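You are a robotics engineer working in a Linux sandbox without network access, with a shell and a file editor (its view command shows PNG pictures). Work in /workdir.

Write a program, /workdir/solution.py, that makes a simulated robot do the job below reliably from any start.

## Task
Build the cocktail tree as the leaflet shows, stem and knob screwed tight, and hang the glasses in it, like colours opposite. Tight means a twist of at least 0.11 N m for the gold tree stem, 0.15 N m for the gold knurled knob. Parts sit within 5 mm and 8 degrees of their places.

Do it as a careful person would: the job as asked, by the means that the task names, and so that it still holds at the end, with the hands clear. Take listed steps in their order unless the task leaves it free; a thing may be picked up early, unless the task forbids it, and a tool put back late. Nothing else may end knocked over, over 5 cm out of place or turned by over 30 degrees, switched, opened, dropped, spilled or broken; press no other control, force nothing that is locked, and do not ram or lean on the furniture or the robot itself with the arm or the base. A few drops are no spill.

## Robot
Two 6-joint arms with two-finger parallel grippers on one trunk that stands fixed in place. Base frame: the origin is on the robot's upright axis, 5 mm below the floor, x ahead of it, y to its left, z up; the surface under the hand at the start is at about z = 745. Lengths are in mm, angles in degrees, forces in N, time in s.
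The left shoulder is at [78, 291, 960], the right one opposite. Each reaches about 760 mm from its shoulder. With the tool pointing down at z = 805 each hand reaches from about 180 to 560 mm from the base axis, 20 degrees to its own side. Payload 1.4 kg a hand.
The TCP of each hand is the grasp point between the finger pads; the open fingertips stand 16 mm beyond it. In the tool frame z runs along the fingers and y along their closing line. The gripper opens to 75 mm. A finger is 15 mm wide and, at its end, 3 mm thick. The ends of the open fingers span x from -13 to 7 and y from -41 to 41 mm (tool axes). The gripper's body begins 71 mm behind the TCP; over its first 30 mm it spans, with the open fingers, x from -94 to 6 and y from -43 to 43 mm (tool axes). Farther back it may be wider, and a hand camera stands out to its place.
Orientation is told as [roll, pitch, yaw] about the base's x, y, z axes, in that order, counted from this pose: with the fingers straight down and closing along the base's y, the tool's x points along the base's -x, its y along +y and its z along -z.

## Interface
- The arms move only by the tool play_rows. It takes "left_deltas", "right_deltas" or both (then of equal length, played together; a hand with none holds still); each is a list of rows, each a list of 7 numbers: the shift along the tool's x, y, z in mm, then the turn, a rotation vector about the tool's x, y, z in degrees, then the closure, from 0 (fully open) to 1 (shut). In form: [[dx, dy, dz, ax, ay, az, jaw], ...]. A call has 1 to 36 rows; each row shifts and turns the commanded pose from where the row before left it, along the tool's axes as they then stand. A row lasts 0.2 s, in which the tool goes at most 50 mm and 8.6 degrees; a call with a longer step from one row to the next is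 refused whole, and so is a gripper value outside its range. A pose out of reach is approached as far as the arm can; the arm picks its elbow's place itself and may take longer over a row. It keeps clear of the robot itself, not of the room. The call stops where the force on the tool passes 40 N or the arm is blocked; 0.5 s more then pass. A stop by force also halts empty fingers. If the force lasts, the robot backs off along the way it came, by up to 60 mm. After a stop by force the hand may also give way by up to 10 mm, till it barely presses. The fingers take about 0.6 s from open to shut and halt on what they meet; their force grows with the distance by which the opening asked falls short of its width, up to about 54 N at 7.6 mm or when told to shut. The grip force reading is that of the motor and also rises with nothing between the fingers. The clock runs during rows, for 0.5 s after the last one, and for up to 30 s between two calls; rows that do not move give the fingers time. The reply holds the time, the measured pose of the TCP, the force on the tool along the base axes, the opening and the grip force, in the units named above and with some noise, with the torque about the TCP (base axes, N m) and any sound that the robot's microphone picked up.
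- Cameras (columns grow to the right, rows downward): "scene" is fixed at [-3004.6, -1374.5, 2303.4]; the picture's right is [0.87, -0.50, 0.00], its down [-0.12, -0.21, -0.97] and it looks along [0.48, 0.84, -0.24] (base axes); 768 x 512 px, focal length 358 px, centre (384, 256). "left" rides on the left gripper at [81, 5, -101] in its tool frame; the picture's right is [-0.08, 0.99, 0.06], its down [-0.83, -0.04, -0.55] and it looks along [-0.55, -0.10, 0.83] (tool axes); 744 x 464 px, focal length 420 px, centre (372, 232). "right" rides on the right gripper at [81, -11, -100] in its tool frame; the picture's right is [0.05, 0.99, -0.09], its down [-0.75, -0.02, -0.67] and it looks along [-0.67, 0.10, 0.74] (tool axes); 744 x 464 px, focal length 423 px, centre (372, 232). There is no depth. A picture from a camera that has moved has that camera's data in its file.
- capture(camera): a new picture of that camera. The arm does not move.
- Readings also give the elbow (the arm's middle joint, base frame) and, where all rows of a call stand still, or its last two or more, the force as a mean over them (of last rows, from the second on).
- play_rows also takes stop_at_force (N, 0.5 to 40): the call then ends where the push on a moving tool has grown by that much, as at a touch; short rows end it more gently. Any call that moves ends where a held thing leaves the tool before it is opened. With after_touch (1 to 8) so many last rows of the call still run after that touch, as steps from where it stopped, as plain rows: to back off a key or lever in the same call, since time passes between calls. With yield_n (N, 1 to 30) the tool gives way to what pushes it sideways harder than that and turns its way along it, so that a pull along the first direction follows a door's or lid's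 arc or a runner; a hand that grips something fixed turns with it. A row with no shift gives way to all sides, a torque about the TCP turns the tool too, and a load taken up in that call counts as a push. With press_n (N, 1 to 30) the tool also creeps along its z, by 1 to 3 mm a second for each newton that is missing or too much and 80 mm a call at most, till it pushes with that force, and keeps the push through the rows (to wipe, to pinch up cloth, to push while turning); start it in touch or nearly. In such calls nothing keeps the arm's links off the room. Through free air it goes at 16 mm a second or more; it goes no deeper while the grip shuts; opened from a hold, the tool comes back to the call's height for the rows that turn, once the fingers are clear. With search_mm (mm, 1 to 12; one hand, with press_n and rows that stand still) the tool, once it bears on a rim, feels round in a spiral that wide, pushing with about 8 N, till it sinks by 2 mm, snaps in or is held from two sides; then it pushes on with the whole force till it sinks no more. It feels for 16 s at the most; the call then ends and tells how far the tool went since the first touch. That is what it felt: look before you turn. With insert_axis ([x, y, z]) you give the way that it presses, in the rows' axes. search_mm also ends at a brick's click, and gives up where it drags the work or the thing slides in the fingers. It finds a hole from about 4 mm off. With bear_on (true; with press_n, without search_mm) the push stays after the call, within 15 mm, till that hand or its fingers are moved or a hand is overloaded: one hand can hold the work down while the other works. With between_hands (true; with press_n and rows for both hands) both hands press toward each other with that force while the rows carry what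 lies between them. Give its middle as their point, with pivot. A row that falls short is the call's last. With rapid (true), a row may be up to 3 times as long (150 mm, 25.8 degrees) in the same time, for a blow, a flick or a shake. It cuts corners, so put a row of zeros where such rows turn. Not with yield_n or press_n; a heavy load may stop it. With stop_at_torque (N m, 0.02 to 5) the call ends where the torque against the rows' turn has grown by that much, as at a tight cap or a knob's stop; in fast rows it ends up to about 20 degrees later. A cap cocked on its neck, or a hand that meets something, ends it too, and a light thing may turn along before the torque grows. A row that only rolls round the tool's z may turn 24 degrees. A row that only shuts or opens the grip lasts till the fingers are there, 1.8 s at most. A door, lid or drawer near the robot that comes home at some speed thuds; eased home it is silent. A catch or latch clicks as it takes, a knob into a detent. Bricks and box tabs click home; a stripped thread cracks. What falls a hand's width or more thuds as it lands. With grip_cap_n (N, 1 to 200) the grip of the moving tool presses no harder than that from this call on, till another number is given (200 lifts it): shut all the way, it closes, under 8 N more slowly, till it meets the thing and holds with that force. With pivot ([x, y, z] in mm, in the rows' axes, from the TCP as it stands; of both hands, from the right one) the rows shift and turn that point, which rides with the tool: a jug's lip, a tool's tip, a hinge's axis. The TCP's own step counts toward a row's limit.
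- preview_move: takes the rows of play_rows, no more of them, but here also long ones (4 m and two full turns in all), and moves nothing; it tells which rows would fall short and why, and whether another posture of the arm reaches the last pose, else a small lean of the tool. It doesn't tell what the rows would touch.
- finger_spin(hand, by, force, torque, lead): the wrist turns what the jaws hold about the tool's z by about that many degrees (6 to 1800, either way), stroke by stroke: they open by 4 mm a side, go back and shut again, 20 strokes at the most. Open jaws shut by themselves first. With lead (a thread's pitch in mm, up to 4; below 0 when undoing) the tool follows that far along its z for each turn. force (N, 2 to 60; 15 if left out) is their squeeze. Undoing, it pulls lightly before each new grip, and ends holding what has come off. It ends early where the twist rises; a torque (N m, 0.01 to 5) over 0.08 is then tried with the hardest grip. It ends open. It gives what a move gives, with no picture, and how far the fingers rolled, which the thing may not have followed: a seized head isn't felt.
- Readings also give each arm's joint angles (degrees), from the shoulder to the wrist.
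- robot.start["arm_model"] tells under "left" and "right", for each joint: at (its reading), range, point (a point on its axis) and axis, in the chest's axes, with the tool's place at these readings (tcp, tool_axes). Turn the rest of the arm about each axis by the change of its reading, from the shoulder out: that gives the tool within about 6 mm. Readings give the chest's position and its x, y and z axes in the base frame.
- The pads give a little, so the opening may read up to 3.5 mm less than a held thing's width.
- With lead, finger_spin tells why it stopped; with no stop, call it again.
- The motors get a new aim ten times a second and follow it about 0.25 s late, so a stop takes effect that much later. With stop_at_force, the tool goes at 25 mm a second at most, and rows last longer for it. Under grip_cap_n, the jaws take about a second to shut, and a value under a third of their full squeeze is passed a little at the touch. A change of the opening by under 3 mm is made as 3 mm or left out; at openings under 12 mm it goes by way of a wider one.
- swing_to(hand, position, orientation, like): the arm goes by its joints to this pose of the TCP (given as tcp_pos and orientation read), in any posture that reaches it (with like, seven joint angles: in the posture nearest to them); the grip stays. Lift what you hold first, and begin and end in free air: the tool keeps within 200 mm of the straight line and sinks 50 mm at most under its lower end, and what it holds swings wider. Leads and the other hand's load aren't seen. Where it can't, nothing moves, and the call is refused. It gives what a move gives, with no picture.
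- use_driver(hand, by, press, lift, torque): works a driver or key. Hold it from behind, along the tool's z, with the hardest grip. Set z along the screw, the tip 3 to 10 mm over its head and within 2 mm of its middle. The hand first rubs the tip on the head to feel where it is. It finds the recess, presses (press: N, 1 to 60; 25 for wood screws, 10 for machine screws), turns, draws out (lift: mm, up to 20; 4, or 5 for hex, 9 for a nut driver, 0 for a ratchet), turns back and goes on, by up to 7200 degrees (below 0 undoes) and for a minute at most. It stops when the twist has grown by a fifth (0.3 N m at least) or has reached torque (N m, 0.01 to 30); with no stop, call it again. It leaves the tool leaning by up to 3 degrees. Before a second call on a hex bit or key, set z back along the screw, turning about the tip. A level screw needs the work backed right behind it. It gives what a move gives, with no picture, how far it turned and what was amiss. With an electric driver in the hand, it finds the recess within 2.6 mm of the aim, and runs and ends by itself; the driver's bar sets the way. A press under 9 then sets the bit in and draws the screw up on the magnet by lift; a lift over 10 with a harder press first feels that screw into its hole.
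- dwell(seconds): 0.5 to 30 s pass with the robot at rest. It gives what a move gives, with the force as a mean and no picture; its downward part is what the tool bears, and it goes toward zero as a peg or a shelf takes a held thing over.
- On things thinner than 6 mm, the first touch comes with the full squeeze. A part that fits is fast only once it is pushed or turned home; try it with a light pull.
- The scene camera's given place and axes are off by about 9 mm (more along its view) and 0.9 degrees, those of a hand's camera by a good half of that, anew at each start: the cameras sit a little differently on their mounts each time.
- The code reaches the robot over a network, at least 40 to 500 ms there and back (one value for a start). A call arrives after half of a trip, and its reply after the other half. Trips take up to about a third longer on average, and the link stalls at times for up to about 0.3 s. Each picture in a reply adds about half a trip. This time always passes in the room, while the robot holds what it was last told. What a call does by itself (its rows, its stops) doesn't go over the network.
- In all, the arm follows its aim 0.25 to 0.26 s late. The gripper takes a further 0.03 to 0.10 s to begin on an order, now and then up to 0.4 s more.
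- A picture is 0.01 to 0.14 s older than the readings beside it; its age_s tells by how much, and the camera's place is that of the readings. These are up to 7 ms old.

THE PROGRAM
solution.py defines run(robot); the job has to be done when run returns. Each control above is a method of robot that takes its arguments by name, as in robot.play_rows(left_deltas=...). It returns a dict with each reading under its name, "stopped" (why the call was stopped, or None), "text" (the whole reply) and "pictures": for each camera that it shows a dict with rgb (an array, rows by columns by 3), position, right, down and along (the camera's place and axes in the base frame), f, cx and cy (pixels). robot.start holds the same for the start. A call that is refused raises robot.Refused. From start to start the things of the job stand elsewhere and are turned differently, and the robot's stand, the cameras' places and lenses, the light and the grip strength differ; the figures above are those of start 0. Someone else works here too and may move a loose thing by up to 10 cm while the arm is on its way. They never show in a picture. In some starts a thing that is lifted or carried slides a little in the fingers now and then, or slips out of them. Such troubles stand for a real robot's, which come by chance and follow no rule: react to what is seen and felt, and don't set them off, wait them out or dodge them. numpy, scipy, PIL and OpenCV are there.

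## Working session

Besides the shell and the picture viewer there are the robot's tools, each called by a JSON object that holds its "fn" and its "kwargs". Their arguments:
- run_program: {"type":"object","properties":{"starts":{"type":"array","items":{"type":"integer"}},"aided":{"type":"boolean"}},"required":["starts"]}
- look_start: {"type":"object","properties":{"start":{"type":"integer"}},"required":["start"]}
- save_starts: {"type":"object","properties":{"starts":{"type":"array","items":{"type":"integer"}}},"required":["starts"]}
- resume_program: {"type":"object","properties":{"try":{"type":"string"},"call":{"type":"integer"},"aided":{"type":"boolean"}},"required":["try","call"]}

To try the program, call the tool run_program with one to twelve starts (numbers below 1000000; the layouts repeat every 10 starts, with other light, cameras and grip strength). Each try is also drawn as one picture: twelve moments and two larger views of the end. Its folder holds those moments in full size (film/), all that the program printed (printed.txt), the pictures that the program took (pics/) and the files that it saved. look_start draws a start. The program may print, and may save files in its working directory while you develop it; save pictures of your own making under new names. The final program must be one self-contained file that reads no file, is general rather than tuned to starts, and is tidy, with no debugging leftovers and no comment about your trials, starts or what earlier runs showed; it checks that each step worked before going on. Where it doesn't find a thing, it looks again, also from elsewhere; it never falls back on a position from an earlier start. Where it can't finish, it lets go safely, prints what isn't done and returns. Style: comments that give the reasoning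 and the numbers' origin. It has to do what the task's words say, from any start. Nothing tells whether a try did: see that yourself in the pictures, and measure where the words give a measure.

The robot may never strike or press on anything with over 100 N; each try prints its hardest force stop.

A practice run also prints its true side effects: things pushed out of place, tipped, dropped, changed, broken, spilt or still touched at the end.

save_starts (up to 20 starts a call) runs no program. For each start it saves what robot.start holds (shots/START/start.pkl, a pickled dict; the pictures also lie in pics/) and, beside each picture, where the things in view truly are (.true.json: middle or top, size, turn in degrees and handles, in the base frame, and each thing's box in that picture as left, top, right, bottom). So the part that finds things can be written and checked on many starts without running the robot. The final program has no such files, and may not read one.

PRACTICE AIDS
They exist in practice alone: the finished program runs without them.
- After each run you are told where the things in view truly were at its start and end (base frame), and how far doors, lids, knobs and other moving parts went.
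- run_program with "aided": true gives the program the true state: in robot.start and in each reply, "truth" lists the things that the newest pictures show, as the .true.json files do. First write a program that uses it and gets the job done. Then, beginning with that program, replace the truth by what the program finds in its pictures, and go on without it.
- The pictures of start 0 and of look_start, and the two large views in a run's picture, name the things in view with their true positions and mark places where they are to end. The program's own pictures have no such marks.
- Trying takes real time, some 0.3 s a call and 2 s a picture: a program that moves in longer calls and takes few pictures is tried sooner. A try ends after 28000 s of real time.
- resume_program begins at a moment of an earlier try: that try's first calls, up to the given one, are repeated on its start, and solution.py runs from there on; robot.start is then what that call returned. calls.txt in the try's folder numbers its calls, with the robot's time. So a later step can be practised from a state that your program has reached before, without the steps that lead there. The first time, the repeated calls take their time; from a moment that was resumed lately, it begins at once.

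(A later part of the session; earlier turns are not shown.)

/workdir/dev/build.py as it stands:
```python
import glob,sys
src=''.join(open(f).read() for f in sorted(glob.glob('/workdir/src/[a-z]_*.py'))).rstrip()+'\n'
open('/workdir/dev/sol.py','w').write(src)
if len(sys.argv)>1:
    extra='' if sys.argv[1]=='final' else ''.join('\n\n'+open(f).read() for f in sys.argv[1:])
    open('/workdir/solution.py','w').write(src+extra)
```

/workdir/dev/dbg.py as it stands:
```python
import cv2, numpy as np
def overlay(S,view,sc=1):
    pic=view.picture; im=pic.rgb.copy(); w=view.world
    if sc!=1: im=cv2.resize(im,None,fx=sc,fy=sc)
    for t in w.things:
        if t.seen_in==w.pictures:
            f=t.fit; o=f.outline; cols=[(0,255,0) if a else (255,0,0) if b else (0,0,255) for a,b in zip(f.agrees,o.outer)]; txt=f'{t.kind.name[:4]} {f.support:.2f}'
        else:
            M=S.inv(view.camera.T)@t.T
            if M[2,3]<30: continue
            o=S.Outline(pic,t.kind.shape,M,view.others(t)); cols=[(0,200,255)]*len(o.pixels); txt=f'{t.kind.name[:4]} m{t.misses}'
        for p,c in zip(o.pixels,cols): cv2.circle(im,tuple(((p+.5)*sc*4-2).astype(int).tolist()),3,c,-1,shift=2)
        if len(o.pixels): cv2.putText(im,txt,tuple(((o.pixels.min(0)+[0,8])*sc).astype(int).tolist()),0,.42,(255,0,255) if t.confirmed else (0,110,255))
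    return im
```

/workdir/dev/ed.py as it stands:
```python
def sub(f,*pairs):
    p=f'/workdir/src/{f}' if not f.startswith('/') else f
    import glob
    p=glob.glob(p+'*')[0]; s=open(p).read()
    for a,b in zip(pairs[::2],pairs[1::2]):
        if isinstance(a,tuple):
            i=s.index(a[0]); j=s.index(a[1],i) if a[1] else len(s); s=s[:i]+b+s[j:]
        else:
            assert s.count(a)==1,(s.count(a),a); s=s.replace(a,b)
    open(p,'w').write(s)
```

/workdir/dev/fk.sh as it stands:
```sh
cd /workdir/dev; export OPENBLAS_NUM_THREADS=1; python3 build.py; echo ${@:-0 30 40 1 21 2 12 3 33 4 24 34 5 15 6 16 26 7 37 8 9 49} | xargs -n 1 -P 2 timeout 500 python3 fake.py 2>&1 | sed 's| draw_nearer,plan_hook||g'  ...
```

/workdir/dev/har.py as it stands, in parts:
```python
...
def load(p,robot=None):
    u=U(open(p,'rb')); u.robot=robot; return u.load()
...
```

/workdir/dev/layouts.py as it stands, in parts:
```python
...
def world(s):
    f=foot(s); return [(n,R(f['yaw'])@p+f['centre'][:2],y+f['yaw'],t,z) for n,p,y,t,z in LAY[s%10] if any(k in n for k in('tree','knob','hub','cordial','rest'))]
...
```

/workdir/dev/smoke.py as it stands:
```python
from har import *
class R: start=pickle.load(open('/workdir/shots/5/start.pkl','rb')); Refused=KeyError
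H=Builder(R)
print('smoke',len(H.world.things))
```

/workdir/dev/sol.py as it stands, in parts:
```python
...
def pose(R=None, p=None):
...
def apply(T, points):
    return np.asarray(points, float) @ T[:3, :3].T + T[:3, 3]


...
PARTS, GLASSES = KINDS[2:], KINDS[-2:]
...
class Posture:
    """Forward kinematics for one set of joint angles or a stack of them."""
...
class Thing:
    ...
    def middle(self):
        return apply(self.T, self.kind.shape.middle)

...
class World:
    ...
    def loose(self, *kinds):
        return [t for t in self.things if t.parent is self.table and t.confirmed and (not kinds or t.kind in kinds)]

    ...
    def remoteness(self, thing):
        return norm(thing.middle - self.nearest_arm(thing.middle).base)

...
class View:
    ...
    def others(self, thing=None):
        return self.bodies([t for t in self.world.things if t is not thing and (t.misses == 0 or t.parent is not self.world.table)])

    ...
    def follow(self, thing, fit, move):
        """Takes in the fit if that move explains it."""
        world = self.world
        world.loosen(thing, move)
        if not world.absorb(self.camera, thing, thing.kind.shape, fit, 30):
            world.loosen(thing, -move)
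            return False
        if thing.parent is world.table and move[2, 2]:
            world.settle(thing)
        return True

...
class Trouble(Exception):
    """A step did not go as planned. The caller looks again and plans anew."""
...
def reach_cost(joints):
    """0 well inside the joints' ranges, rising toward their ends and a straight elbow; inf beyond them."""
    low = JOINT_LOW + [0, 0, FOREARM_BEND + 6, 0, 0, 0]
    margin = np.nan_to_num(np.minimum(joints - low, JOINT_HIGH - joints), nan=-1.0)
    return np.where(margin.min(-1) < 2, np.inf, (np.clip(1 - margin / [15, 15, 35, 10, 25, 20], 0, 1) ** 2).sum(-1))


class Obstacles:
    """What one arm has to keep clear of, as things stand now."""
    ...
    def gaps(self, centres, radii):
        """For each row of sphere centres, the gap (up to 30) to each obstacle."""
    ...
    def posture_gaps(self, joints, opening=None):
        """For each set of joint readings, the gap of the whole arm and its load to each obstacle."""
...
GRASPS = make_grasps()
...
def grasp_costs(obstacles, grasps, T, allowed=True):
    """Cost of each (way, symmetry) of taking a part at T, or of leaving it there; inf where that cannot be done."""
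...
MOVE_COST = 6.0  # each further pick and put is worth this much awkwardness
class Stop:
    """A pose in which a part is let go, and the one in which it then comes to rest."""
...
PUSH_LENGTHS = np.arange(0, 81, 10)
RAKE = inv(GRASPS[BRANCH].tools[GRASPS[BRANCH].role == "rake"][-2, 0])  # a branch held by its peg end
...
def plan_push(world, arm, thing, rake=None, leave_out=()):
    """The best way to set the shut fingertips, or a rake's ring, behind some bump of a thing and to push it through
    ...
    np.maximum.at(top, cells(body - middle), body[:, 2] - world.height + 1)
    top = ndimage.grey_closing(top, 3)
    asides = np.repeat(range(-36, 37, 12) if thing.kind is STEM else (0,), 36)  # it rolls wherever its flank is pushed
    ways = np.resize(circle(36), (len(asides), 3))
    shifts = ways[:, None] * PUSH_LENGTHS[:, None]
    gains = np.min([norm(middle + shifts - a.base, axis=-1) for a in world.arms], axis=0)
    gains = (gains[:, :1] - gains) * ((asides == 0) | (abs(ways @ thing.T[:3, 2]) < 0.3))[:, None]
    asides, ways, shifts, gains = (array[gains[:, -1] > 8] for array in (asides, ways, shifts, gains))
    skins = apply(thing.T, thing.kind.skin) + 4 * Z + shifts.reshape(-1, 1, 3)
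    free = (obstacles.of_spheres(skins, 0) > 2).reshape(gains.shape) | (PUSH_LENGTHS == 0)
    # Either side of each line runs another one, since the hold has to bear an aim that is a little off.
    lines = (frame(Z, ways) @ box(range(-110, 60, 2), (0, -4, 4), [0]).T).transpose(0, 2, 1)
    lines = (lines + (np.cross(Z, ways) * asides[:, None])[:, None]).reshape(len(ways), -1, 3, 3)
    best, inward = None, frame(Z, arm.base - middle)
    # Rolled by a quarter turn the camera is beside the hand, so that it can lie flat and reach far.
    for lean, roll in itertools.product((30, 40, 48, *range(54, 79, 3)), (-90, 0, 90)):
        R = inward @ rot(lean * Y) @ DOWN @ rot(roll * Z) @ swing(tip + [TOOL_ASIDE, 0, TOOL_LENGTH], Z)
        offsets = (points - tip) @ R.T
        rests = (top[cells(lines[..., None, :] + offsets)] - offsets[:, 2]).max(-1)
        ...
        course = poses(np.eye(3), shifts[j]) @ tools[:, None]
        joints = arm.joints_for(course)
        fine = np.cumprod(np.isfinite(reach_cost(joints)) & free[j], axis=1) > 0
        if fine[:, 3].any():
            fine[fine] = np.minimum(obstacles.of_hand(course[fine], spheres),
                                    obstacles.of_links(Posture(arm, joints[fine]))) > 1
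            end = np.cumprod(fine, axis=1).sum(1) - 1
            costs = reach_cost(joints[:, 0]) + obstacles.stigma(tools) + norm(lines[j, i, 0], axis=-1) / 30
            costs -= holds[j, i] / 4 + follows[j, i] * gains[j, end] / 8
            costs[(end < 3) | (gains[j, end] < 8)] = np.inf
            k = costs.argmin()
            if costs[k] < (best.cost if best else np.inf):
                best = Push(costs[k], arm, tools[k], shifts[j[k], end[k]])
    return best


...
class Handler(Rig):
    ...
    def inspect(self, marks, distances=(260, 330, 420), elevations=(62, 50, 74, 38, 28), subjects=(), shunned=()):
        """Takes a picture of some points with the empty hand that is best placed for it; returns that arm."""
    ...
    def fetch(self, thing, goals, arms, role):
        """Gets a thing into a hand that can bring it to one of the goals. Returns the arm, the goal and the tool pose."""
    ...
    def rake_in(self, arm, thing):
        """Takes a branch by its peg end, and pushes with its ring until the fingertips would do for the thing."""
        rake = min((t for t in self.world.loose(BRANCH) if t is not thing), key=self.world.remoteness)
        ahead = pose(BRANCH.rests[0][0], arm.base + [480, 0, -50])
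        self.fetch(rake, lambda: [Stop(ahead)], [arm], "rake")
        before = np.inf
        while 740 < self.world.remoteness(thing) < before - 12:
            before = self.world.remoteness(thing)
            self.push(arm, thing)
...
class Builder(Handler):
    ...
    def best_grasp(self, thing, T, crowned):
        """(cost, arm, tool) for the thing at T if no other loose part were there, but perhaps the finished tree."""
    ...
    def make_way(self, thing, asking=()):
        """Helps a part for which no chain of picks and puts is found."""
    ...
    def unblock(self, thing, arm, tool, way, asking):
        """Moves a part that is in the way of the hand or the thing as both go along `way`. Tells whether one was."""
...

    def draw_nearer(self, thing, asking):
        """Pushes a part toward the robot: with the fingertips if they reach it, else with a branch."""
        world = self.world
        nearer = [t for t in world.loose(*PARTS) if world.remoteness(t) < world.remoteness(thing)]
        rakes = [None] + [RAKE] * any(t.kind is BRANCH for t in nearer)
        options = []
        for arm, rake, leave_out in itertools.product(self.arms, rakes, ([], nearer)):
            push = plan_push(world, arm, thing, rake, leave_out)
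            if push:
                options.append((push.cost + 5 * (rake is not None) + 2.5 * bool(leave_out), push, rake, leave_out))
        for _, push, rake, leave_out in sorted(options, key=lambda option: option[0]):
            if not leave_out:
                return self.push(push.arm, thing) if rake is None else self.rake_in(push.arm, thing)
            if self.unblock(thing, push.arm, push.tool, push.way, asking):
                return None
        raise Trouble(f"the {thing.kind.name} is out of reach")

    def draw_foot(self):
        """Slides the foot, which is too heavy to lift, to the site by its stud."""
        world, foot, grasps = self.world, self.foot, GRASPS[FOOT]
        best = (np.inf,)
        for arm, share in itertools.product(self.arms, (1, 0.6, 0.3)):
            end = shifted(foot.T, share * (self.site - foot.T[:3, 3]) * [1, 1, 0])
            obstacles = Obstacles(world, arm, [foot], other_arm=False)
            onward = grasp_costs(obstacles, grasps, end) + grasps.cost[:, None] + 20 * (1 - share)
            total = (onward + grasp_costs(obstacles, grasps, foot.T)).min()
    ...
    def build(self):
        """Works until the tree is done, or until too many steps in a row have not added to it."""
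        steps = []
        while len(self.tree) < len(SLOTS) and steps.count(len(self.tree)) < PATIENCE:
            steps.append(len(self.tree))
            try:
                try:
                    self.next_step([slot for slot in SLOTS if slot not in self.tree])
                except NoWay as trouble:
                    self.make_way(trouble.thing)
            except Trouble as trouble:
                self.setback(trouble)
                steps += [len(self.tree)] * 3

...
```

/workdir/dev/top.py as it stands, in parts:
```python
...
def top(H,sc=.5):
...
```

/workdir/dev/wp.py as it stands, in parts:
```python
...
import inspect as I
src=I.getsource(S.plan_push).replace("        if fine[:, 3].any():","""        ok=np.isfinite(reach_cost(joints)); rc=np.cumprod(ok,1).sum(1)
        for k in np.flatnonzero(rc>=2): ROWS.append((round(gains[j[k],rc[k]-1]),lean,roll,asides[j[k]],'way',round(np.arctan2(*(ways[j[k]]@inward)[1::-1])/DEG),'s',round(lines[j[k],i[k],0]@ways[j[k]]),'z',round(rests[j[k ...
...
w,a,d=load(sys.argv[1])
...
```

```bash
cd /workdir/dev; python3 layouts.py | awk '{print $1%10, $0}' | sort -n -s -k1,1 | cut -d' ' -f2- | sed 's/minx [0-9]* //' | cut -c1-58 | paste - - 
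```

```text
0 [541, 213] 488 rot 0 gl687	10 [541, 213] 488 rot 0 gl687
20 [541, 213] 488 rot 0 gl687	30 [593, 165] 549 rot 0 gl724 gl673
40 [493, 161] 454 rot 0 gl626	50 [541, 213] 488 rot 0 gl687
100 [493, 161] 454 rot 0 gl626	110 [541, 213] 488 rot 0 gl687
1 [542, -76] 531 rot 0 gl540	11 [541, -76] 530 rot 0 gl539
21 [740, -55] 722 rot 0 gl717 gl707 br704 gl693	31 [541, -76] 530 rot 0 gl539
41 [740, -55] 722 rot 0 gl717 gl707 br704 gl693	51 [541, -76] 530 rot 0 gl539
101 [541, -76] 530 rot 0 gl539	111 [541, -76] 530 rot 0 gl539
2 [470, -25] 493 rot 0 br532	12 [590, -507] 568 rot -45 br794 br752
22 [470, -25] 493 rot 0 br532	32 [470, -25] 493 rot 0 br532
42 [750, -161] 703 rot -45 br950 br919	52 [470, -25] 493 rot 0 br532
102 [750, -161] 703 rot -45 br950 br919	112 [470, -25] 493 rot 0 br532
3 [506, -65] 504 rot 0 kn514	13 [506, -65] 504 rot 0 kn514
23 [506, -65] 504 rot 0 kn514	33 [712, 21] 709 rot 0 kn689 gl683
43 [506, -65] 504 rot 0 kn514	53 [506, -65] 504 rot 0 kn514
103 [666, 75] 646 rot 0 gl639	113 [506, -65] 504 rot 0 kn514
4 [522, 205] 471 rot 0 gl630	14 [522, 205] 471 rot 0 gl630
24 [456, 9] 491 rot 0 st561	34 [468, 159] 431 rot 0 gl561
44 [468, 159] 431 rot 0 gl561	54 [522, 205] 471 rot 0 gl630
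104 [456, 9] 491 rot 0 st561	114 [456, 9] 491 rot 0 st561
5 [560, 167] 517 rot 0 kn738 br719 hu709 gl679 br676	15 [396, -21] 436 rot 0 br615
25 [560, 167] 517 rot 0 kn738 br719 hu709 gl679 br676	35 [560, 167] 517 rot 0 kn738 br719 hu709 gl679 br676
45 [560, 167] 517 rot 0 kn738 br719 hu709 gl679 br676	55 [396, -21] 436 rot 0 br615
105 [560, 167] 517 rot 0 kn738 br719 hu709 gl679 br676	115 [560, 167] 517 rot 0 kn738 br719 hu709 gl679 br676
6 [462, 269] 403 rot 0 br584	16 [522, 175] 478 rot 0 gl638
26 [493, -29] 510 rot 0 gl557	36 [493, -29] 510 rot 0 gl557
46 [462, 269] 403 rot 0 br584	56 [522, 175] 478 rot 0 gl638
106 [522, 175] 478 rot 0 gl638	116 [493, -29] 510 rot 0 gl557
7 [698, 43] 687 rot 0 br781 gl724 br700	17 [698, 43] 687 rot 0 br781 gl724 br700
27 [698, 43] 687 rot 0 br781 gl724 br700	37 [544, 5] 566 rot 0 br622
47 [698, 43] 687 rot 0 br781 gl724 br700	57 [544, 5] 566 rot 0 br622
107 [544, 5] 566 rot 0 br622	117 [698, 43] 687 rot 0 br781 gl724 br700
8 [465, 58] 471 rot 0 st642	18 [664, 77] 643 rot 0 st841 gl826 hu818 br706
28 [664, 77] 643 rot 0 st841 gl826 hu818 br706	38 [664, 77] 643 rot 0 st841 gl826 hu818 br706
48 [664, 77] 643 rot 0 st841 gl826 hu818 br706	58 [664, 77] 643 rot 0 st841 gl826 hu818 br706
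108 [664, 77] 643 rot 0 st841 gl826 hu818 br706	118 [465, 58] 471 rot 0 st642
9 [553, 147] 516 rot 0 gl637	19 [553, 147] 516 rot 0 gl637
29 [553, 147] 516 rot 0 gl637	39 [553, 147] 516 rot 0 gl637
49 [610, -102] 584 rot 0 br637	59 [553, 147] 516 rot 0 gl637
109 [610, -102] 584 rot 0 br637	119 [553, 147] 516 rot 0 gl637
```

```bash
cd /workdir/dev; cat wp.py; cat > t.py <<'E'
from har import *
import inspect
H=load('/workdir/runs/034_start28/ck/275.pkl'); w=H.world
src=inspect.getsource(plan_push).replace("        if fine[:, 3].any():","        print(lean,roll,'cands',len(j),'reach',np.isfinite(reach_cost(joints)).sum(0)[:5],'free',free[j].sum(0)[:5],fine.sum(0)[:5])\n        if fine[:, 3].any():").replace("            k = costs.argmin()","            k = costs.argmin(); print('   ends',np.bincount(end+1),costs[k])")
exec(src,S.__dict__)
t=w.loose(HUB)[0]
print(S.plan_push(w,H.arms[1],t,RAKE,w.loose(*PARTS)))
E
python3 t.py
```

```text
"""why no push: wp.py ov.pkl kind"""
from har import *
import inspect as I
src=I.getsource(S.plan_push).replace("        if fine[:, 3].any():","""        ok=np.isfinite(reach_cost(joints)); rc=np.cumprod(ok,1).sum(1)
        for k in np.flatnonzero(rc>=2): ROWS.append((round(gains[j[k],rc[k]-1]),lean,roll,asides[j[k]],'way',round(np.arctan2(*(ways[j[k]]@inward)[1::-1])/DEG),'s',round(lines[j[k],i[k],0]@ways[j[k]]),'z',round(rests[j[k],i[k],0]),'reach',rc[k]-1,'free',np.cumprod(free[j[k]]).sum()-1,'hand',obstacles.of_hand(course[k,:rc[k]],spheres).round()[::2]))
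        if fine[:, 3].any():""")
S.ROWS=[]; exec(src,S.__dict__)
w,a,d=load(sys.argv[1])
for name in sys.argv[2:]:
    t=max([t for t in w.loose() if t.kind.name.startswith(name)],key=w.remoteness)
    for rake in (a.held.local if a.held else None,RAKE):
      S.ROWS.clear(); p=S.plan_push(w,a,t,rake); print(name,a.name,norm((t.middle-a.base)[:2]).round(),len(S.ROWS),p and p.way)
      seen=set()
      for r in sorted(S.ROWS,key=lambda r:-r[0]):
        if r[9]<38 and (r[2],r[3],r[5]//30) not in seen and len(seen)<8: seen.add((r[2],r[3],r[5]//30)); print('  ',*r)
30 -90 cands 175 reach [0 0 0 0 0] free [175   0   0   0   0] [0 0 0 0 0]
30 0 cands 175 reach [0 0 0 0 0] free [175   0   0   0   0] [0 0 0 0 0]
30 90 cands 151 reach [0 0 0 0 0] free [151   0   0   0   0] [0 0 0 0 0]
40 -90 cands 165 reach [0 0 0 0 0] free [165   0   0   0   0] [0 0 0 0 0]
40 0 cands 194 reach [0 0 0 0 0] free [194   0   0   0   0] [0 0 0 0 0]
40 90 cands 146 reach [0 0 0 0 0] free [146   0   0   0   0] [0 0 0 0 0]
48 -90 cands 174 reach [0 0 0 0 0] free [174   0   0   0   0] [0 0 0 0 0]
48 0 cands 199 reach [0 0 0 0 0] free [199   0   0   0   0] [0 0 0 0 0]
48 90 cands 149 reach [0 0 0 0 0] free [149   0   0   0   0] [0 0 0 0 0]
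54 -90 cands 164 reach [ 0  0  0  8 30] free [164   0   0   0   0] [0 0 0 0 0]
54 0 cands 201 reach [0 0 0 0 0] free [201   0   0   0   0] [0 0 0 0 0]
54 90 cands 151 reach [ 0  0  3 14 37] free [151   0   0   0   0] [0 0 0 0 0]
57 -90 cands 158 reach [ 9 20 29 45 65] free [158   0   0   0   0] [9 0 0 0 0]
57 0 cands 204 reach [0 0 0 0 0] free [204   0   0   0   0] [0 0 0 0 0]
57 90 cands 156 reach [11 22 37 50 64] free [156   0   0   0   0] [11  0  0  0  0]
60 -90 cands 160 reach [ 26  37  52  68 104] free [160   0   0   0   0] [26  0  0  0  0]
60 0 cands 208 reach [0 0 0 0 0] free [208   0   0   0   0] [0 0 0 0 0]
60 90 cands 158 reach [ 31  42  55  67 103] free [158   0   0   0   0] [31  0  0  0  0]
63 -90 cands 161 reach [ 42  53  66  97 131] free [161   0   0   0   0] [42  0  0  0  0]
63 0 cands 211 reach [0 0 0 0 0] free [211   0   0   0   0] [0 0 0 0 0]
63 90 cands 160 reach [ 46  56  68 101 130] free [160   0   0   0   0] [46  0  0  0  0]
66 -90 cands 166 reach [ 60  73  95 125 153] free [166   0   0   0   0] [60  0  0  0  0]
66 0 cands 224 reach [0 0 0 0 0] free [224   0   0   0   0] [0 0 0 0 0]
66 90 cands 161 reach [ 57  66  91 123 149] free [161   0   0   0   0] [57  0  0  0  0]
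69 -90 cands 166 reach [ 67  80 111 142 164] free [166   0   0   0   0] [67  0  0  0  0]
69 0 cands 230 reach [0 0 0 0 0] free [230   0   0   0   0] [0 0 0 0 0]
69 90 cands 164 reach [ 62  79 110 137 160] free [164   0   0   0   0] [62  0  0  0  0]
72 -90 cands 165 reach [ 70  94 125 152 165] free [165   0   0   0   0] [70  0  0  0  0]
72 0 cands 248 reach [0 0 0 0 0] free [248   0   0   0   0] [0 0 0 0 0]
72 90 cands 166 reach [ 67  94 125 149 166] free [166   0   0   0   0] [67  0  0  0  0]
75 -90 cands 167 reach [ 73 103 130 157 167] free [167   0   0   0   0] [73  0  0  0  0]
75 0 cands 255 reach [0 0 0 0 0] free [255   0   0   0   0] [0 0 0 0 0]
75 90 cands 163 reach [ 67  97 124 149 163] free [163   0   0   0   0] [67  0  0  0  0]
78 -90 cands 157 reach [ 71  99 124 150 157] free [157   0   0   0   0] [71  0  0  0  0]
78 0 cands 272 reach [0 0 0 0 0] free [272   0   0   0   0] [0 0 0 0 0]
78 90 cands 156 reach [ 67  92 119 144 156] free [156   0   0   0   0] [67  0  0  0  0]
None
```

```bash
cd /workdir/dev; cat > e1.py <<'E'
from ed import sub
sub('h_',
('    skins = apply(thing.T, thing.kind.skin) + 4 * Z','    # Either side of each line'),
'''    skins = apply(thing.T, thing.kind.skin) + shifts.reshape(-1, 1, 3)
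    room = obstacles.gaps(skins, 0)[:, :len(obstacles.bodies)].min(1).reshape(gains.shape)
    free = room >= np.minimum(room[:, :1], 8)
''',
'costs -= holds[j, i] / 4 + follows[j, i] * gains[j, end] / 8','costs -= holds[j, i] / 4 + follows[j, i] * gains[j, end] / 8 + room[j, end] / 20')
sub('j_',
('        world = self.world\n        nearer =','        for _, push, rake'),
'''        world, parts = self.world, self.world.loose(*PARTS)
        nearer = [t for t in parts if world.remoteness(t) < min(world.remoteness(thing), 760)]
        rakes = [None] + [RAKE] * any(t.kind is BRANCH for t in nearer)
        options = []
        for arm, rake, (leave_out, bother) in itertools.product(self.arms, rakes, (([], 0), (nearer, 2.5), (parts, 9))):
            push = plan_push(world, arm, thing, rake, [t for t in leave_out if t not in asking])
            if push:
                options.append((push.cost + 5 * (rake is not None) + bother, push, rake, leave_out))
''',
'''                    self.make_way(trouble.thing)
''','''                    self.make_way(trouble.thing)
''')
sub('i_',
('        rake = min((t for t in self.world.loose(BRANCH)','        before = np.inf'),
'''        def bother(branch):
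            obstacles = Obstacles(self.world, arm, [branch], other_arm=False)
            costs = grasp_costs(obstacles, GRASPS[BRANCH], branch.T).min(1) + MOVE_COST * (GRASPS[BRANCH].role != "rake")
            return min(costs.min(), 2 * MOVE_COST) + self.world.remoteness(branch) / 300

        ahead = Stop(pose(BRANCH.rests[0][0], arm.base + [480, 0, -50]))
        self.fetch(min(set(self.world.loose(BRANCH)) - {thing}, key=bother), lambda: [ahead], [arm], "rake")
''')
E
python3 e1.py; python3 build.py; python3 smoke.py;  cat > t.py <<'E'
from har import *
for ck in ('28/ck/275','28/ck/219'):
 H=load(f'/workdir/runs/034_start{ck}.pkl'); w=H.world; print(ck)
 for t in w.loose(*PARTS):
  if w.remoteness(t)>760:
    for arm in H.arms:
        for rake in (None,RAKE):
            for lo in ([],w.loose(*PARTS)):
                t0=time.time(); p=plan_push(w,arm,t,rake,lo)
                if p: print(t.kind.name,arm.name,rake is not None,bool(lo),round(p.cost,1),p.way,p.tool[:3,3],round(time.time()-t0,1))
E
python3 t.py
```

```text
smoke 3
28/ck/275
stem right True False -7.5 [-61.3 -51.4   0. ] [ 813. -239.  813.] 2.5
stem right True True -7.7 [-51.4 -61.3   0. ] [ 812.1 -234.1  791.5] 2.4
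purple glass left True True -10.7 [-51.4 -61.3   0. ] [785.7  86.3 791.5] 1.2
purple glass right True True -10.3 [-61.3  51.4   0. ] [ 787.5 -108.8  791.2] 1.3
hub left True True -4.6 [-13.7 -37.6   0. ] [741.  -18.9 791.2] 1.0
hub right True True -9.2 [-51.4 -61.3   0. ] [757.3 -19.7 795.7] 1.2
28/ck/219
stem right True False -7.5 [-61.3 -51.4   0. ] [ 812.5 -239.6  812.7] 2.1
stem right True True -7.7 [-51.4 -61.3   0. ] [ 811.5 -234.6  791.1] 2.1
purple glass left True False -9.2 [-40.  -69.3   0. ] [783.4  88.  799.5] 1.1
purple glass left True True -10.7 [-51.4 -61.3   0. ] [785.8  85.6 791.1] 1.2
purple glass right True False -9.4 [-51.4  61.3   0. ] [ 787.4 -112.1  803.7] 1.2
purple glass right True True -10.2 [-61.3  51.4   0. ] [ 787.5 -109.4  790.9] 1.1
hub right True False -6.8 [-61.3  51.4   0. ] [ 807.1 -209.8  790.9] 0.9
hub right True True -7.7 [-61.3  51.4   0. ] [ 807.1 -209.8  790.9] 0.9
```

```bash
cd /workdir/dev; cat > e1.py <<'E'
from ed import sub
sub('h_',
('    room = obstacles.gaps(skins, 0)','    # Either side of each line'),
'''    room, to_fixed = (o.gaps(skins, 0)[:, :len(o.bodies)].min(1).reshape(gains.shape)
                      for o in (obstacles, Obstacles(world, arm, world.loose(*PARTS), other_arm=False)))
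    free = to_fixed >= np.minimum(to_fixed[:, :1], 8)
    crowding = np.interp(np.minimum.accumulate(room, axis=1), (-10, 2, 30), (8, 4, 0))  # other parts would be shoved
''',
'''            costs -= holds[j, i] / 4 + follows[j, i] * gains[j, end] / 8 + room[j, end] / 20''',
'''            costs += crowding[j, end] - holds[j, i] / 4 - follows[j, i] * gains[j, end] / 8''')
sub('j_',
('    def draw_nearer(','    def draw_foot'),
'''    def draw_nearer(self, wanted, asking):
        """Pushes a part toward the robot: with the fingertips if they reach it, else with a branch. Of several that
        lie too far away, the easiest goes first and so makes room for the others."""
        world, options = self.world, []
        far = [t for t in world.loose(*PARTS) if np.isinf(self.best_grasp(t, t.T, False)[0])]
        near = [t for t in world.loose(*PARTS) if t not in far]
        rakes = [None] + [RAKE] * any(t.kind is BRANCH for t in near)
        for thing, arm, rake in itertools.product([wanted] if asking else far, self.arms, rakes):
            for leave_out in (near, []):
                push = plan_push(world, arm, thing, rake, leave_out)
                if not push:
                    break
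                options.append((push.cost + 5 * (rake is not None) + 2.5 * bool(leave_out), thing, push, rake, leave_out))
        for _, thing, push, rake, leave_out in sorted(options, key=lambda option: option[0]):
            if not leave_out:
                return self.push(push.arm, thing) if rake is None else self.rake_in(push.arm, thing)
            if self.unblock(thing, push.arm, push.tool, push.way, asking):
                return None
        raise Trouble(f"the {wanted.kind.name} is out of reach")

''')
E
python3 e1.py; python3 build.py; python3 smoke.py; cat devsol.py; time C=700 bash fk.sh 18 12 5 7
```

```text
smoke 3
import sys; sys.path.insert(0,'/workdir/dev')
from har import *
alltrace()
def run(robot):
    limit(1500); drive(robot,most=7)
12 11 49s [ 384.  -499.8] >Rst >Rkn DRAG200 Rfo DRAG80 Rfo >Rpu >Rbr~ >rPUSH-br822 >rPUSH-br786 >>Rpu >Rbr~ LAY Rst Rst Rst+ Rhu (blind)+ Rkn Rkn Rkn (blind)+ Rbr (blind)+ Rbr Rbr (blind)+ Rbr (blind)+ Rbr Rbr+ Rpi (blind)+ Rpu (blind)+ Rpu+ Rpi+
5 11 109s [440.3 174.6] DRAG130 Lfo >Lbr >>Rpi >Rhu~ >lPUSH-br752 >Lbr~ >lPUSH-kn768 >Lkn~ Rst Lst+ Rhu+ Lkn Lkn Lkn+ Lbr+ Lbr+ Lbr+ Lbr Lbr+ Rpu+ Lpi+ Rpi (blind)+ Lpu+
7 11 45s [445.3 238.7] >Lbr >Lhu DRAG314 Lfo DRAG195 Lfo DRAG75 Lfo >Lbr >Lbr lRAKE-br817 lRAKE-br785 lRAKE-br756 lRAKE-br743 >>Lbr Rst Rst Lst+ Lhu+ Rkn Rkn Lkn+ Lbr Lbr+ Lbr Lbr+ Lbr+ Lbr+ Lpu+ Rpi+ Rpi+ Rpu+
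18 0 415s [460. 220.] >Lbr >Lkn DRAG266 Lfo DRAG145 Lfo >Lbr >lPUSH-br742 >lPUSH-br723 >>Rpi >>Rpu >Lbr Rbr rRAKE-pu848 rRAKE-pu804 rRAKE-pu743 >>>Rpi >>Rpi >Rbr rRAKE-st866 rRAKE-st820 rRAKE-st764 >>Rbr rRAKE-hu845 rRAKE-hu811 rRAKE-hu753 >>Rhu~ >lPUSH-br702 >>Lbr >lPUSH-br686 >lPUSH-br676 >[the branch is out of reach draw_nearer] >[the branch is out of reach draw_nearer]
real	6m56.004s
user	8m27.751s
sys	1m25.036s
```

```bash
cd /workdir/dev; cat > e1.py <<'E'
from ed import sub
sub('h_',
('    skins = apply(thing.T, thing.kind.skin) + shifts','    # Either side of each line'),
'''    others = [t for t in world.things if t not in (thing, arm.held, *leave_out)]
    gaps = obstacles.gaps(apply(thing.T, thing.kind.skin) + 4 * Z + shifts.reshape(-1, 1, 3), 0)[:, :len(others)]
    to_parts, to_fixed = (np.where([(t in world.loose(*PARTS)) == light for t in others], gaps, 30).min(1).reshape(
        gains.shape) for light in (True, False))
    free = (to_fixed > 2) | (PUSH_LENGTHS == 0)
    crowding = np.interp(np.minimum.accumulate(to_parts, axis=1), (-10, 2, 30), (8, 4, 0))  # they would be shoved too
''')
E
python3 e1.py; python3 build.py; python3 smoke.py; time C=700 bash fk.sh 18 12 7 33
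```

```text
smoke 3
12 5 55s [ 384.  -499.8] >Rst >Rkn DRAG200 Rfo DRAG80 Rfo >Rpu >Rbr~ >rPUSH-br822 >Rbr rRAKE-br793 rRAKE-br740 >>Rbr~ LAY Rst Rst Rst+ Rhu (blind)+ Rkn Rkn Rkn (blind)+ Rbr Rbr (blind)+ Rbr (blind)+ q[-48.2  14.4  84.8  70.9  53.4 -75.2] all[30.] links[30.] hand[30.] ->q[-26.   64.2  51.9  38.   62.4   0.5] all[4.4] links[4.4] hand[10.2] [the right arm finds no free way fit,fetch,pick,approach,go] [the right arm finds no free way fit,fetch,pick,approach,go]
7 11 32s [445.3 238.7] >Lbr >Lhu DRAG314 Lfo DRAG195 Lfo DRAG75 Lfo >Lbr >lPUSH-br817 >Lbr~ Rst Rst Lst+ Lhu+ Rkn Rkn Lkn+ Lbr Lbr+ Lbr+ Lbr+ Lbr Lbr+ Lpu+ Rpi+ Rpi+ Rpu+
33 11 43s [445.4 223.9] >Lbr >Lbr >Lst DRAG295 Lfo DRAG190 Lfo DRAG89 Lfo >Lbr >lPUSH-kn716 >Lkn Lst+ Rhu+ Lkn Lkn+ Lbr+ Lbr+ Lbr Lbr+ Lbr+ Lpu+ Rpi+ Rpi+ Rpu (blind)+
18 11 288s [470.1 220.4] >Lbr >Lkn DRAG266 Lfo DRAG145 Lfo >Lbr >lPUSH-br742 >lPUSH-br706 >Lbr~ >>Rpi >>Rpu >Rbr rRAKE-pu848 rRAKE-pu810 rRAKE-pu753 >>Lpu >>Rpi >>Rpi >Rbr rRAKE-st866 rRAKE-st828 rRAKE-st772 >>Rbr rRAKE-hu845 rRAKE-hu811 rRAKE-hu750 >Rst~ Lst Lst+ Rhu+3 Lkn Lkn+ Rbr Lbr Lbr+ Lbr+ Lbr+ Lbr+ Lpu+ Lpi+ Rpi+ Rpu+
real	4m48.934s
user	5m40.083s
sys	0m56.468s
```

```bash
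cd /workdir/dev; cat > t.py <<'E'
from har import *
H=load('/tmp/f12.pkl'); w=H.world; arm=H.arms[1]
q=np.array([-26.,64.2,51.9,38.,62.4,0.5]); o=Obstacles(w,arm)
names=[t.kind.name[:4]+str(t.middle.round()) for t in w.things]+['plate']*2+['oth']*6+['fence','table','own']
def sh(qs):
    g=o.posture_gaps(qs)
    for k in np.flatnonzero(g.min(0)<18): print('   ',names[k],g[:,k].round())
for lift,bend in ((8, 0), (18, 0), (30, 10)):
    print(lift,bend); sh(q+np.outer(np.linspace(0,1,8),[0,-lift,bend,0,0,0]))
for d in (-15,15):
    print(d); sh(q+np.outer(np.linspace(0,1,8),[d,-5,0,0,0,0]))
print(Posture(arm,q).tool)
arm.read=Posture(arm,q).tool
from top import top
cv2.imwrite('/tmp/m.png',top(H)[...,::-1])
E
python3 t.py
```

```text
8 0
    bran[ 452. -484.  909.] [  5.   5.   0.  -3.  -4. -10. -11. -13.]
18 0
    bran[ 452. -484.  909.] [  5.  -2.  -8. -13. -13.   0.  20.  30.]
30 10
    bran[ 452. -484.  909.] [  5.  -5. -12. -11.  10.  30.  30.  30.]
-15
    hub[ 384. -500.  899.] [30. 30. 24. 14.  3.  1. 11. 22.]
    stem[ 384. -500.  843.] [30. 30. 30. 29. 21. 19. 16. 17.]
    bran[ 452. -484.  909.] [ 5.  9.  8. 14. 15. 16. 23. 30.]
    purp[ 500. -672.  773.] [30. 30. 30. 30. 30. 30. 30. 16.]
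    bran[ 400. -568.  909.] [30. 30. 30. 17.  8. 12.  1. -6.]
15
    bran[ 452. -484.  909.] [ 5. -2. -2.  5. 18. 22. 30. 30.]
    bran[ 610. -450.  755.] [21. 19. 16. 17. 24. 30. 30. 30.]
[[  -0.8    0.2    0.6  598.3]
 [   0.4    0.9    0.2 -476.3]
 [  -0.4    0.4   -0.8  802.6]
 [   0.     0.     0.     1. ]]
```

{"fn": "run_program", "kwargs": {"starts": [28,17,108,12,103,105], "aided": true}}

```text
start 28: the simulator could not run this start; take another

start 17: the program ran to its end; ended at 1665 s after 886 calls; force stops 0; side effects: none; picture: runs/036_start17/film.png
truly, at the start (base frame, mm): marble tree foot middle [698.0, 43.0, 767.0], turned -92.0 degrees; walnut hub middle [515.0, 59.0, 759.0], turned 5.0 degrees; gold tree branch middle [820.0, 482.0, 751.0], turned -1.0 degrees; purple cordial glass middle [620.0, -117.0, 783.0], turned 98.0 degrees; gold tree branch middle [491.0, 224.0, 751.0], turned -117.0 degrees; pink cordial glass middle [766.0, -139.0, 783.0], turned -82.0 degrees; gold tree branch middle [759.0, 250.0, 751.0], turned 9.0 degrees; purple cordial glass middle [506.0, -136.0, 783.0], turned -48.0 degrees; gold tree branch middle [543.0, 409.0, 751.0], turned 126.0 degrees; pink cordial glass middle [566.0, -349.0, 783.0], turned -43.0 degrees; gold tree stem middle [647.0, -208.0, 765.0], turned 55.0 degrees; gold knurled knob middle [505.0, -42.0, 758.0], turned -158.0 degrees
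truly, at the end (base frame, mm): marble tree foot middle [451.0, 250.0, 767.0], turned -78.0 degrees; walnut hub middle [451.0, 250.0, 909.0], turned -142.0 degrees; gold tree branch middle [409.0, 305.0, 918.0], turned 128.0 degrees; purple cordial glass middle [390.0, 329.0, 943.0], turned 169.0 degrees; gold tree branch middle [506.0, 292.0, 918.0], turned 38.0 degrees; pink cordial glass middle [373.0, 188.0, 943.0], turned -1.0 degrees; gold tree branch middle [494.0, 195.0, 918.0], turned -52.0 degrees; purple cordial glass middle [514.0, 171.0, 943.0], turned -72.0 degrees; gold tree branch middle [397.0, 207.0, 918.0], turned -142.0 degrees; pink cordial glass middle [530.0, 312.0, 943.0], turned 36.0 degrees; gold tree stem middle [451.0, 250.0, 854.0], turned -34.0 degrees; gold knurled knob middle [451.0, 250.0, 945.0], turned -110.0 degrees
204 Setback: the stem is not where it was.
The tree is built and the glasses hang in it.
[886] END 11 pics 182 cpu 233

start 108: the program ran to its end; ended at 2066 s after 1249 calls; force stops 0; side effects: none; picture: runs/036_start108/film.png
truly, at the start (base frame, mm): marble tree foot middle [664.0, 77.0, 769.0], turned -79.0 degrees; walnut hub middle [857.0, -115.0, 761.0], turned 60.0 degrees; gold tree branch middle [619.0, 423.0, 769.0], turned -150.0 degrees; purple cordial glass middle [693.0, -125.0, 785.0], turned -10.0 degrees; gold tree branch middle [766.0, 276.0, 753.0], turned 100.0 degrees; pink cordial glass middle [507.0, -111.0, 785.0], turned 68.0 degrees; gold tree branch middle [486.0, 217.0, 753.0], turned -88.0 degrees; purple cordial glass middle [834.0, -11.0, 785.0], turned 65.0 degrees; gold tree branch middle [659.0, 272.0, 769.0], turned 162.0 degrees; pink cordial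 glass middle [678.0, -272.0, 785.0], turned 55.0 degrees; gold tree stem middle [901.0, -302.0, 767.0], turned 142.0 degrees; gold knurled knob middle [488.0, 90.0, 760.0], turned -97.0 degrees; beech branch rest middle [624.0, 393.0, 760.0], turned -67.0 degrees
truly, at the end (base frame, mm): marble tree foot middle [445.0, 211.0, 769.0], turned -32.0 degrees; walnut hub middle [733.0, -150.0, 761.0], turned -4.0 degrees; gold tree branch middle [619.0, 422.0, 769.0], turned -150.0 degrees; purple cordial glass middle [561.0, 5.0, 785.0], turned -34.0 degrees; gold tree branch middle [502.0, 461.0, 753.0], turned 120.0 degrees; pink cordial glass middle [441.0, -95.0, 785.0], turned 73.0 degrees; gold tree branch middle [484.0, -195.0, 753.0], turned 60.0 degrees; purple cordial glass middle [563.0, -95.0, 785.0], turned -176.0 degrees; gold tree branch middle [500.0, 567.0, 765.0], turned 133.0 degrees; pink cordial glass middle [462.0, -15.0, 785.0], turned 26.0 degrees; gold tree stem middle [522.0, -356.0, 766.0], turned 117.0 degrees; gold knurled knob middle [377.0, 583.0, 771.0], turned 139.0 degrees
Not done: 1 x stem not in the tree; 1 x hub not in the tree; 1 x knob not in the tree; 4 x branch not in the tree; 4 x glass not in the tree.
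[1249] END 0 pics 310 cpu 383

start 12: the program ran to its end; ended at 476 s after 181 calls; force stops 0; side effects: none; picture: runs/036_start12/film.png
truly, at the start (base frame, mm): marble tree foot middle [590.0, -507.0, 767.0], turned -148.0 degrees; walnut hub middle [453.0, -747.0, 759.0], turned -86.0 degrees; gold tree branch middle [842.0, -163.0, 767.0], turned 174.0 degrees; purple cordial glass middle [500.0, -670.0, 783.0], turned -30.0 degrees; gold tree branch middle [475.0, -224.0, 751.0], turned -144.0 degrees; pink cordial glass middle [344.0, -829.0, 783.0], turned -40.0 degrees; gold tree branch middle [438.0, -346.0, 751.0], turned -56.0 degrees; purple cordial glass middle [362.0, -637.0, 783.0], turned -18.0 degrees; gold tree branch middle [797.0, -448.0, 751.0], turned 9.0 degrees; pink cordial glass middle [295.0, -609.0, 783.0], turned 152.0 degrees; gold tree stem middle [270.0, -478.0, 765.0], turned 2.0 degrees; gold knurled knob middle [417.0, -485.0, 758.0], turned 29.0 degrees
truly, at the end (base frame, mm): marble tree foot middle [437.0, -414.0, 767.0], turned -153.0 degrees; walnut hub middle [453.0, -747.0, 759.0], turned -86.0 degrees; gold tree branch middle [866.0, -210.0, 763.0], turned -122.0 degrees; purple cordial glass middle [500.0, -670.0, 783.0], turned -30.0 degrees; gold tree branch middle [475.0, -224.0, 751.0], turned -144.0 degrees; pink cordial glass middle [344.0, -829.0, 783.0], turned -40.0 degrees; gold tree branch middle [285.0, -741.0, 751.0], turned 0.0 degrees; purple cordial glass middle [362.0, -637.0, 783.0], turned -18.0 degrees; gold tree branch middle [620.0, -142.0, 751.0], turned -1.0 degrees; pink cordial glass middle [295.0, -609.0, 783.0], turned 152.0 degrees; gold knurled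 knob middle [243.0, -658.0, 758.0], turned 121.0 degrees; beech branch rest middle [756.0, -210.0, 758.0], turned -142.0 degrees; leaflet middle [749.0, -736.0, 879.0], turned -141.0 degrees
155 Setback: the branch cannot be pushed as planned.
165 Setback: the branch is out of reach.
168 Setback: the branch is out of reach.
171 Setback: the branch is out of reach.
174 Setback: the branch is out of reach.
177 Setback: the branch is out of reach.
180 Setback: the branch is out of reach.
[181] END 0 pics 46 cpu 192

start 103: the program did not end by itself; ended at 126 s after 66 calls; force stops 0; side effects: none; picture: runs/036_start103/film.png
truly, at the start (base frame, mm): marble tree foot middle [666.0, 75.0, 763.0], turned -59.0 degrees; walnut hub middle [439.0, -200.0, 756.0], turned -72.0 degrees; gold tree branch middle [464.0, 81.0, 748.0], turned -76.0 degrees; purple cordial glass middle [386.0, -88.0, 780.0], turned -106.0 degrees; gold tree branch middle [638.0, 342.0, 764.0], turned 133.0 degrees; pink cordial glass middle [603.0, -327.0, 780.0], turned 121.0 degrees; gold tree branch middle [498.0, 455.0, 748.0], turned 56.0 degrees; purple cordial glass middle [696.0, -242.0, 780.0], turned -161.0 degrees; gold tree branch middle [468.0, 229.0, 748.0], turned -46.0 degrees; pink cordial glass middle [576.0, -165.0, 780.0], turned -164.0 degrees; gold tree stem middle [549.0, -24.0, 761.0], turned 110.0 degrees; gold knurled knob middle [693.0, 239.0, 754.0], turned 69.0 degrees; beech branch rest middle [653.0, 377.0, 755.0], turned -134.0 degrees; wooden muddler middle [455.0, -798.0, 805.0], turned -94.0 degrees
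truly, at the end (base frame, mm): marble tree foot middle [666.0, 75.0, 763.0], turned -59.0 degrees; walnut hub middle [439.0, -200.0, 756.0], turned -72.0 degrees; purple cordial glass middle [386.0, -88.0, 780.0], turned -106.0 degrees; pink cordial glass middle [603.0, -327.0, 780.0], turned 121.0 degrees; purple cordial glass middle [696.0, -242.0, 780.0], turned -161.0 degrees; gold tree branch middle [428.0, 572.0, 748.0], turned 0.0 degrees; pink cordial glass middle [576.0, -165.0, 780.0], turned -164.0 degrees; gold tree stem middle [474.0, 13.0, 761.0], turned -139.0 degrees; leaflet middle [949.0, 23.0, 875.0], turned -88.0 degrees; beech branch rest middle [653.0, 377.0, 755.0], turned -134.0 degrees

start 105: the program ran to its end; ended at 1932 s after 967 calls; force stops 0; side effects: none; picture: runs/036_start105/film.png
truly, at the start (base frame, mm): marble tree foot middle [560.0, 167.0, 769.0], turned 57.0 degrees; gold tree branch middle [436.0, 346.0, 754.0], turned -79.0 degrees; purple cordial glass middle [474.0, -169.0, 786.0], turned 148.0 degrees; purple cordial glass middle [519.0, -43.0, 786.0], turned -118.0 degrees; gold tree branch middle [774.0, 213.0, 754.0], turned 103.0 degrees; pink cordial glass middle [739.0, -332.0, 786.0], turned 149.0 degrees; gold tree stem middle [450.0, -300.0, 768.0], turned 144.0 degrees; gold knurled knob middle [744.0, 22.0, 760.0], turned -180.0 degrees; wooden muddler middle [511.0, -695.0, 811.0], turned -75.0 degrees; small bitters bottle middle [461.0, -812.0, 794.0], turned -94.0 degrees
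truly, at the end (base frame, mm): marble tree foot middle [431.0, 178.0, 769.0], turned 24.0 degrees; walnut hub middle [431.0, 179.0, 912.0], turned -153.0 degrees; gold tree branch middle [462.0, 117.0, 920.0], turned -63.0 degrees; purple cordial glass middle [477.0, 90.0, 945.0], turned -118.0 degrees; gold tree branch middle [369.0, 147.0, 920.0], turned -153.0 degrees; pink cordial glass middle [521.0, 225.0, 945.0], turned -157.0 degrees; gold tree branch middle [399.0, 241.0, 920.0], turned 117.0 degrees; purple cordial glass middle [386.0, 269.0, 945.0], turned -142.0 degrees; gold tree branch middle [493.0, 210.0, 920.0], turned 27.0 degrees; pink cordial glass middle [341.0, 133.0, 945.0], turned -108.0 degrees; gold knurled knob middle [431.0, 178.0, 947.0], turned -112.0 degrees; beech branch rest middle [573.0, 416.0, 761.0], turned -103.0 degrees
849 Setback: the left arm was stopped on its way: stopped in row 7 (left hand): the held thing left the tool; the commanded pose is now the measured one.
874 Setback: the left arm finds no free way.
875 Setback: the left arm finds no free way.
886 Setback: the fingers did not close properly on the purple glass.
896 Setback: the fingers did not close properly on the purple glass.
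905 Setback: the fingers did not close properly on the purple glass.
The tree is built and the glasses hang in it.
[967] END 11 pics 187 cpu 530
```

```bash
cd /workdir/dev; free -m; ls ../runs | tail -8; tail -5 ../runs/036_start103/printed.txt; tail -3 ../runs/036_start103/calls.txt; tail -4 ../runs/036_start103/dev.txt | cut -c1-200; ls ../runs/036_start28; tail -3 ../runs/036_start28/dev.txt | cut -c1-200; dmesg 2>/dev/null | tail -5; cat /sys/fs/cgroup/memory.max /sys/fs/cgroup/memory.events /sys/fs/cgroup/memory.peak 2>/dev/null
```

```text
               total        used        free      shared  buff/cache   available
Mem:            3984         380        2733          13        1119        3603
Swap:              0           0           0
034_start48
034_start58
036_start103
036_start105
036_start108
036_start12
036_start17
036_start28
64 117.6 s capture
65 125.2 s play_rows
66 125.5 s capture
[64 117] >> set_aside stem[549.3 -20.2 762.4]
[64 117] >> fetch stem[549.3 -20.2 762.4]   
[64 117] >> pick left stem[549.3 -20.2 762.4] 
[65 125] l 27 [-176.6 -484.4  102.6   54.   -41.7   49.3] 0.4  -> [541.2 -13.8 812. ] [  2.7 -48.2 -72.5] F [-7.4  3.6  1.3] t 0.03 w 45.1 0.1 
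ck
dev.txt
ov
pics
printed.txt
solution.py
[64 128] l 1 [ 3.7 -0.8  1.3  0.1  0.2  0.2] 0.71  -> [664.3  80.9 790.7] [  2.9 -51.4 -43.4] F [2.3 0.1 1.4] t 0.0 w 21.7 0.0 
[65 130] l 1 [ 5.3 -1.1  0.5  0.4  0.8 -0.1] 0.71  -> [663.8  80.4 790.7] [  2.9 -51.5 -43.8] F [ 6.9 -0.9  0.1] t 0.0 w 21.7 0.0 
[66 132] l 2 [0. 0. 0. 0. 0. 0.] 1.0 {'grip_cap_n': 7} -> [662.8  78.6 790. ] [  2.2 -51.4 -43.6] F [-0.8  0.7  2.7] t -0.03 w 7.2 24.3 
```

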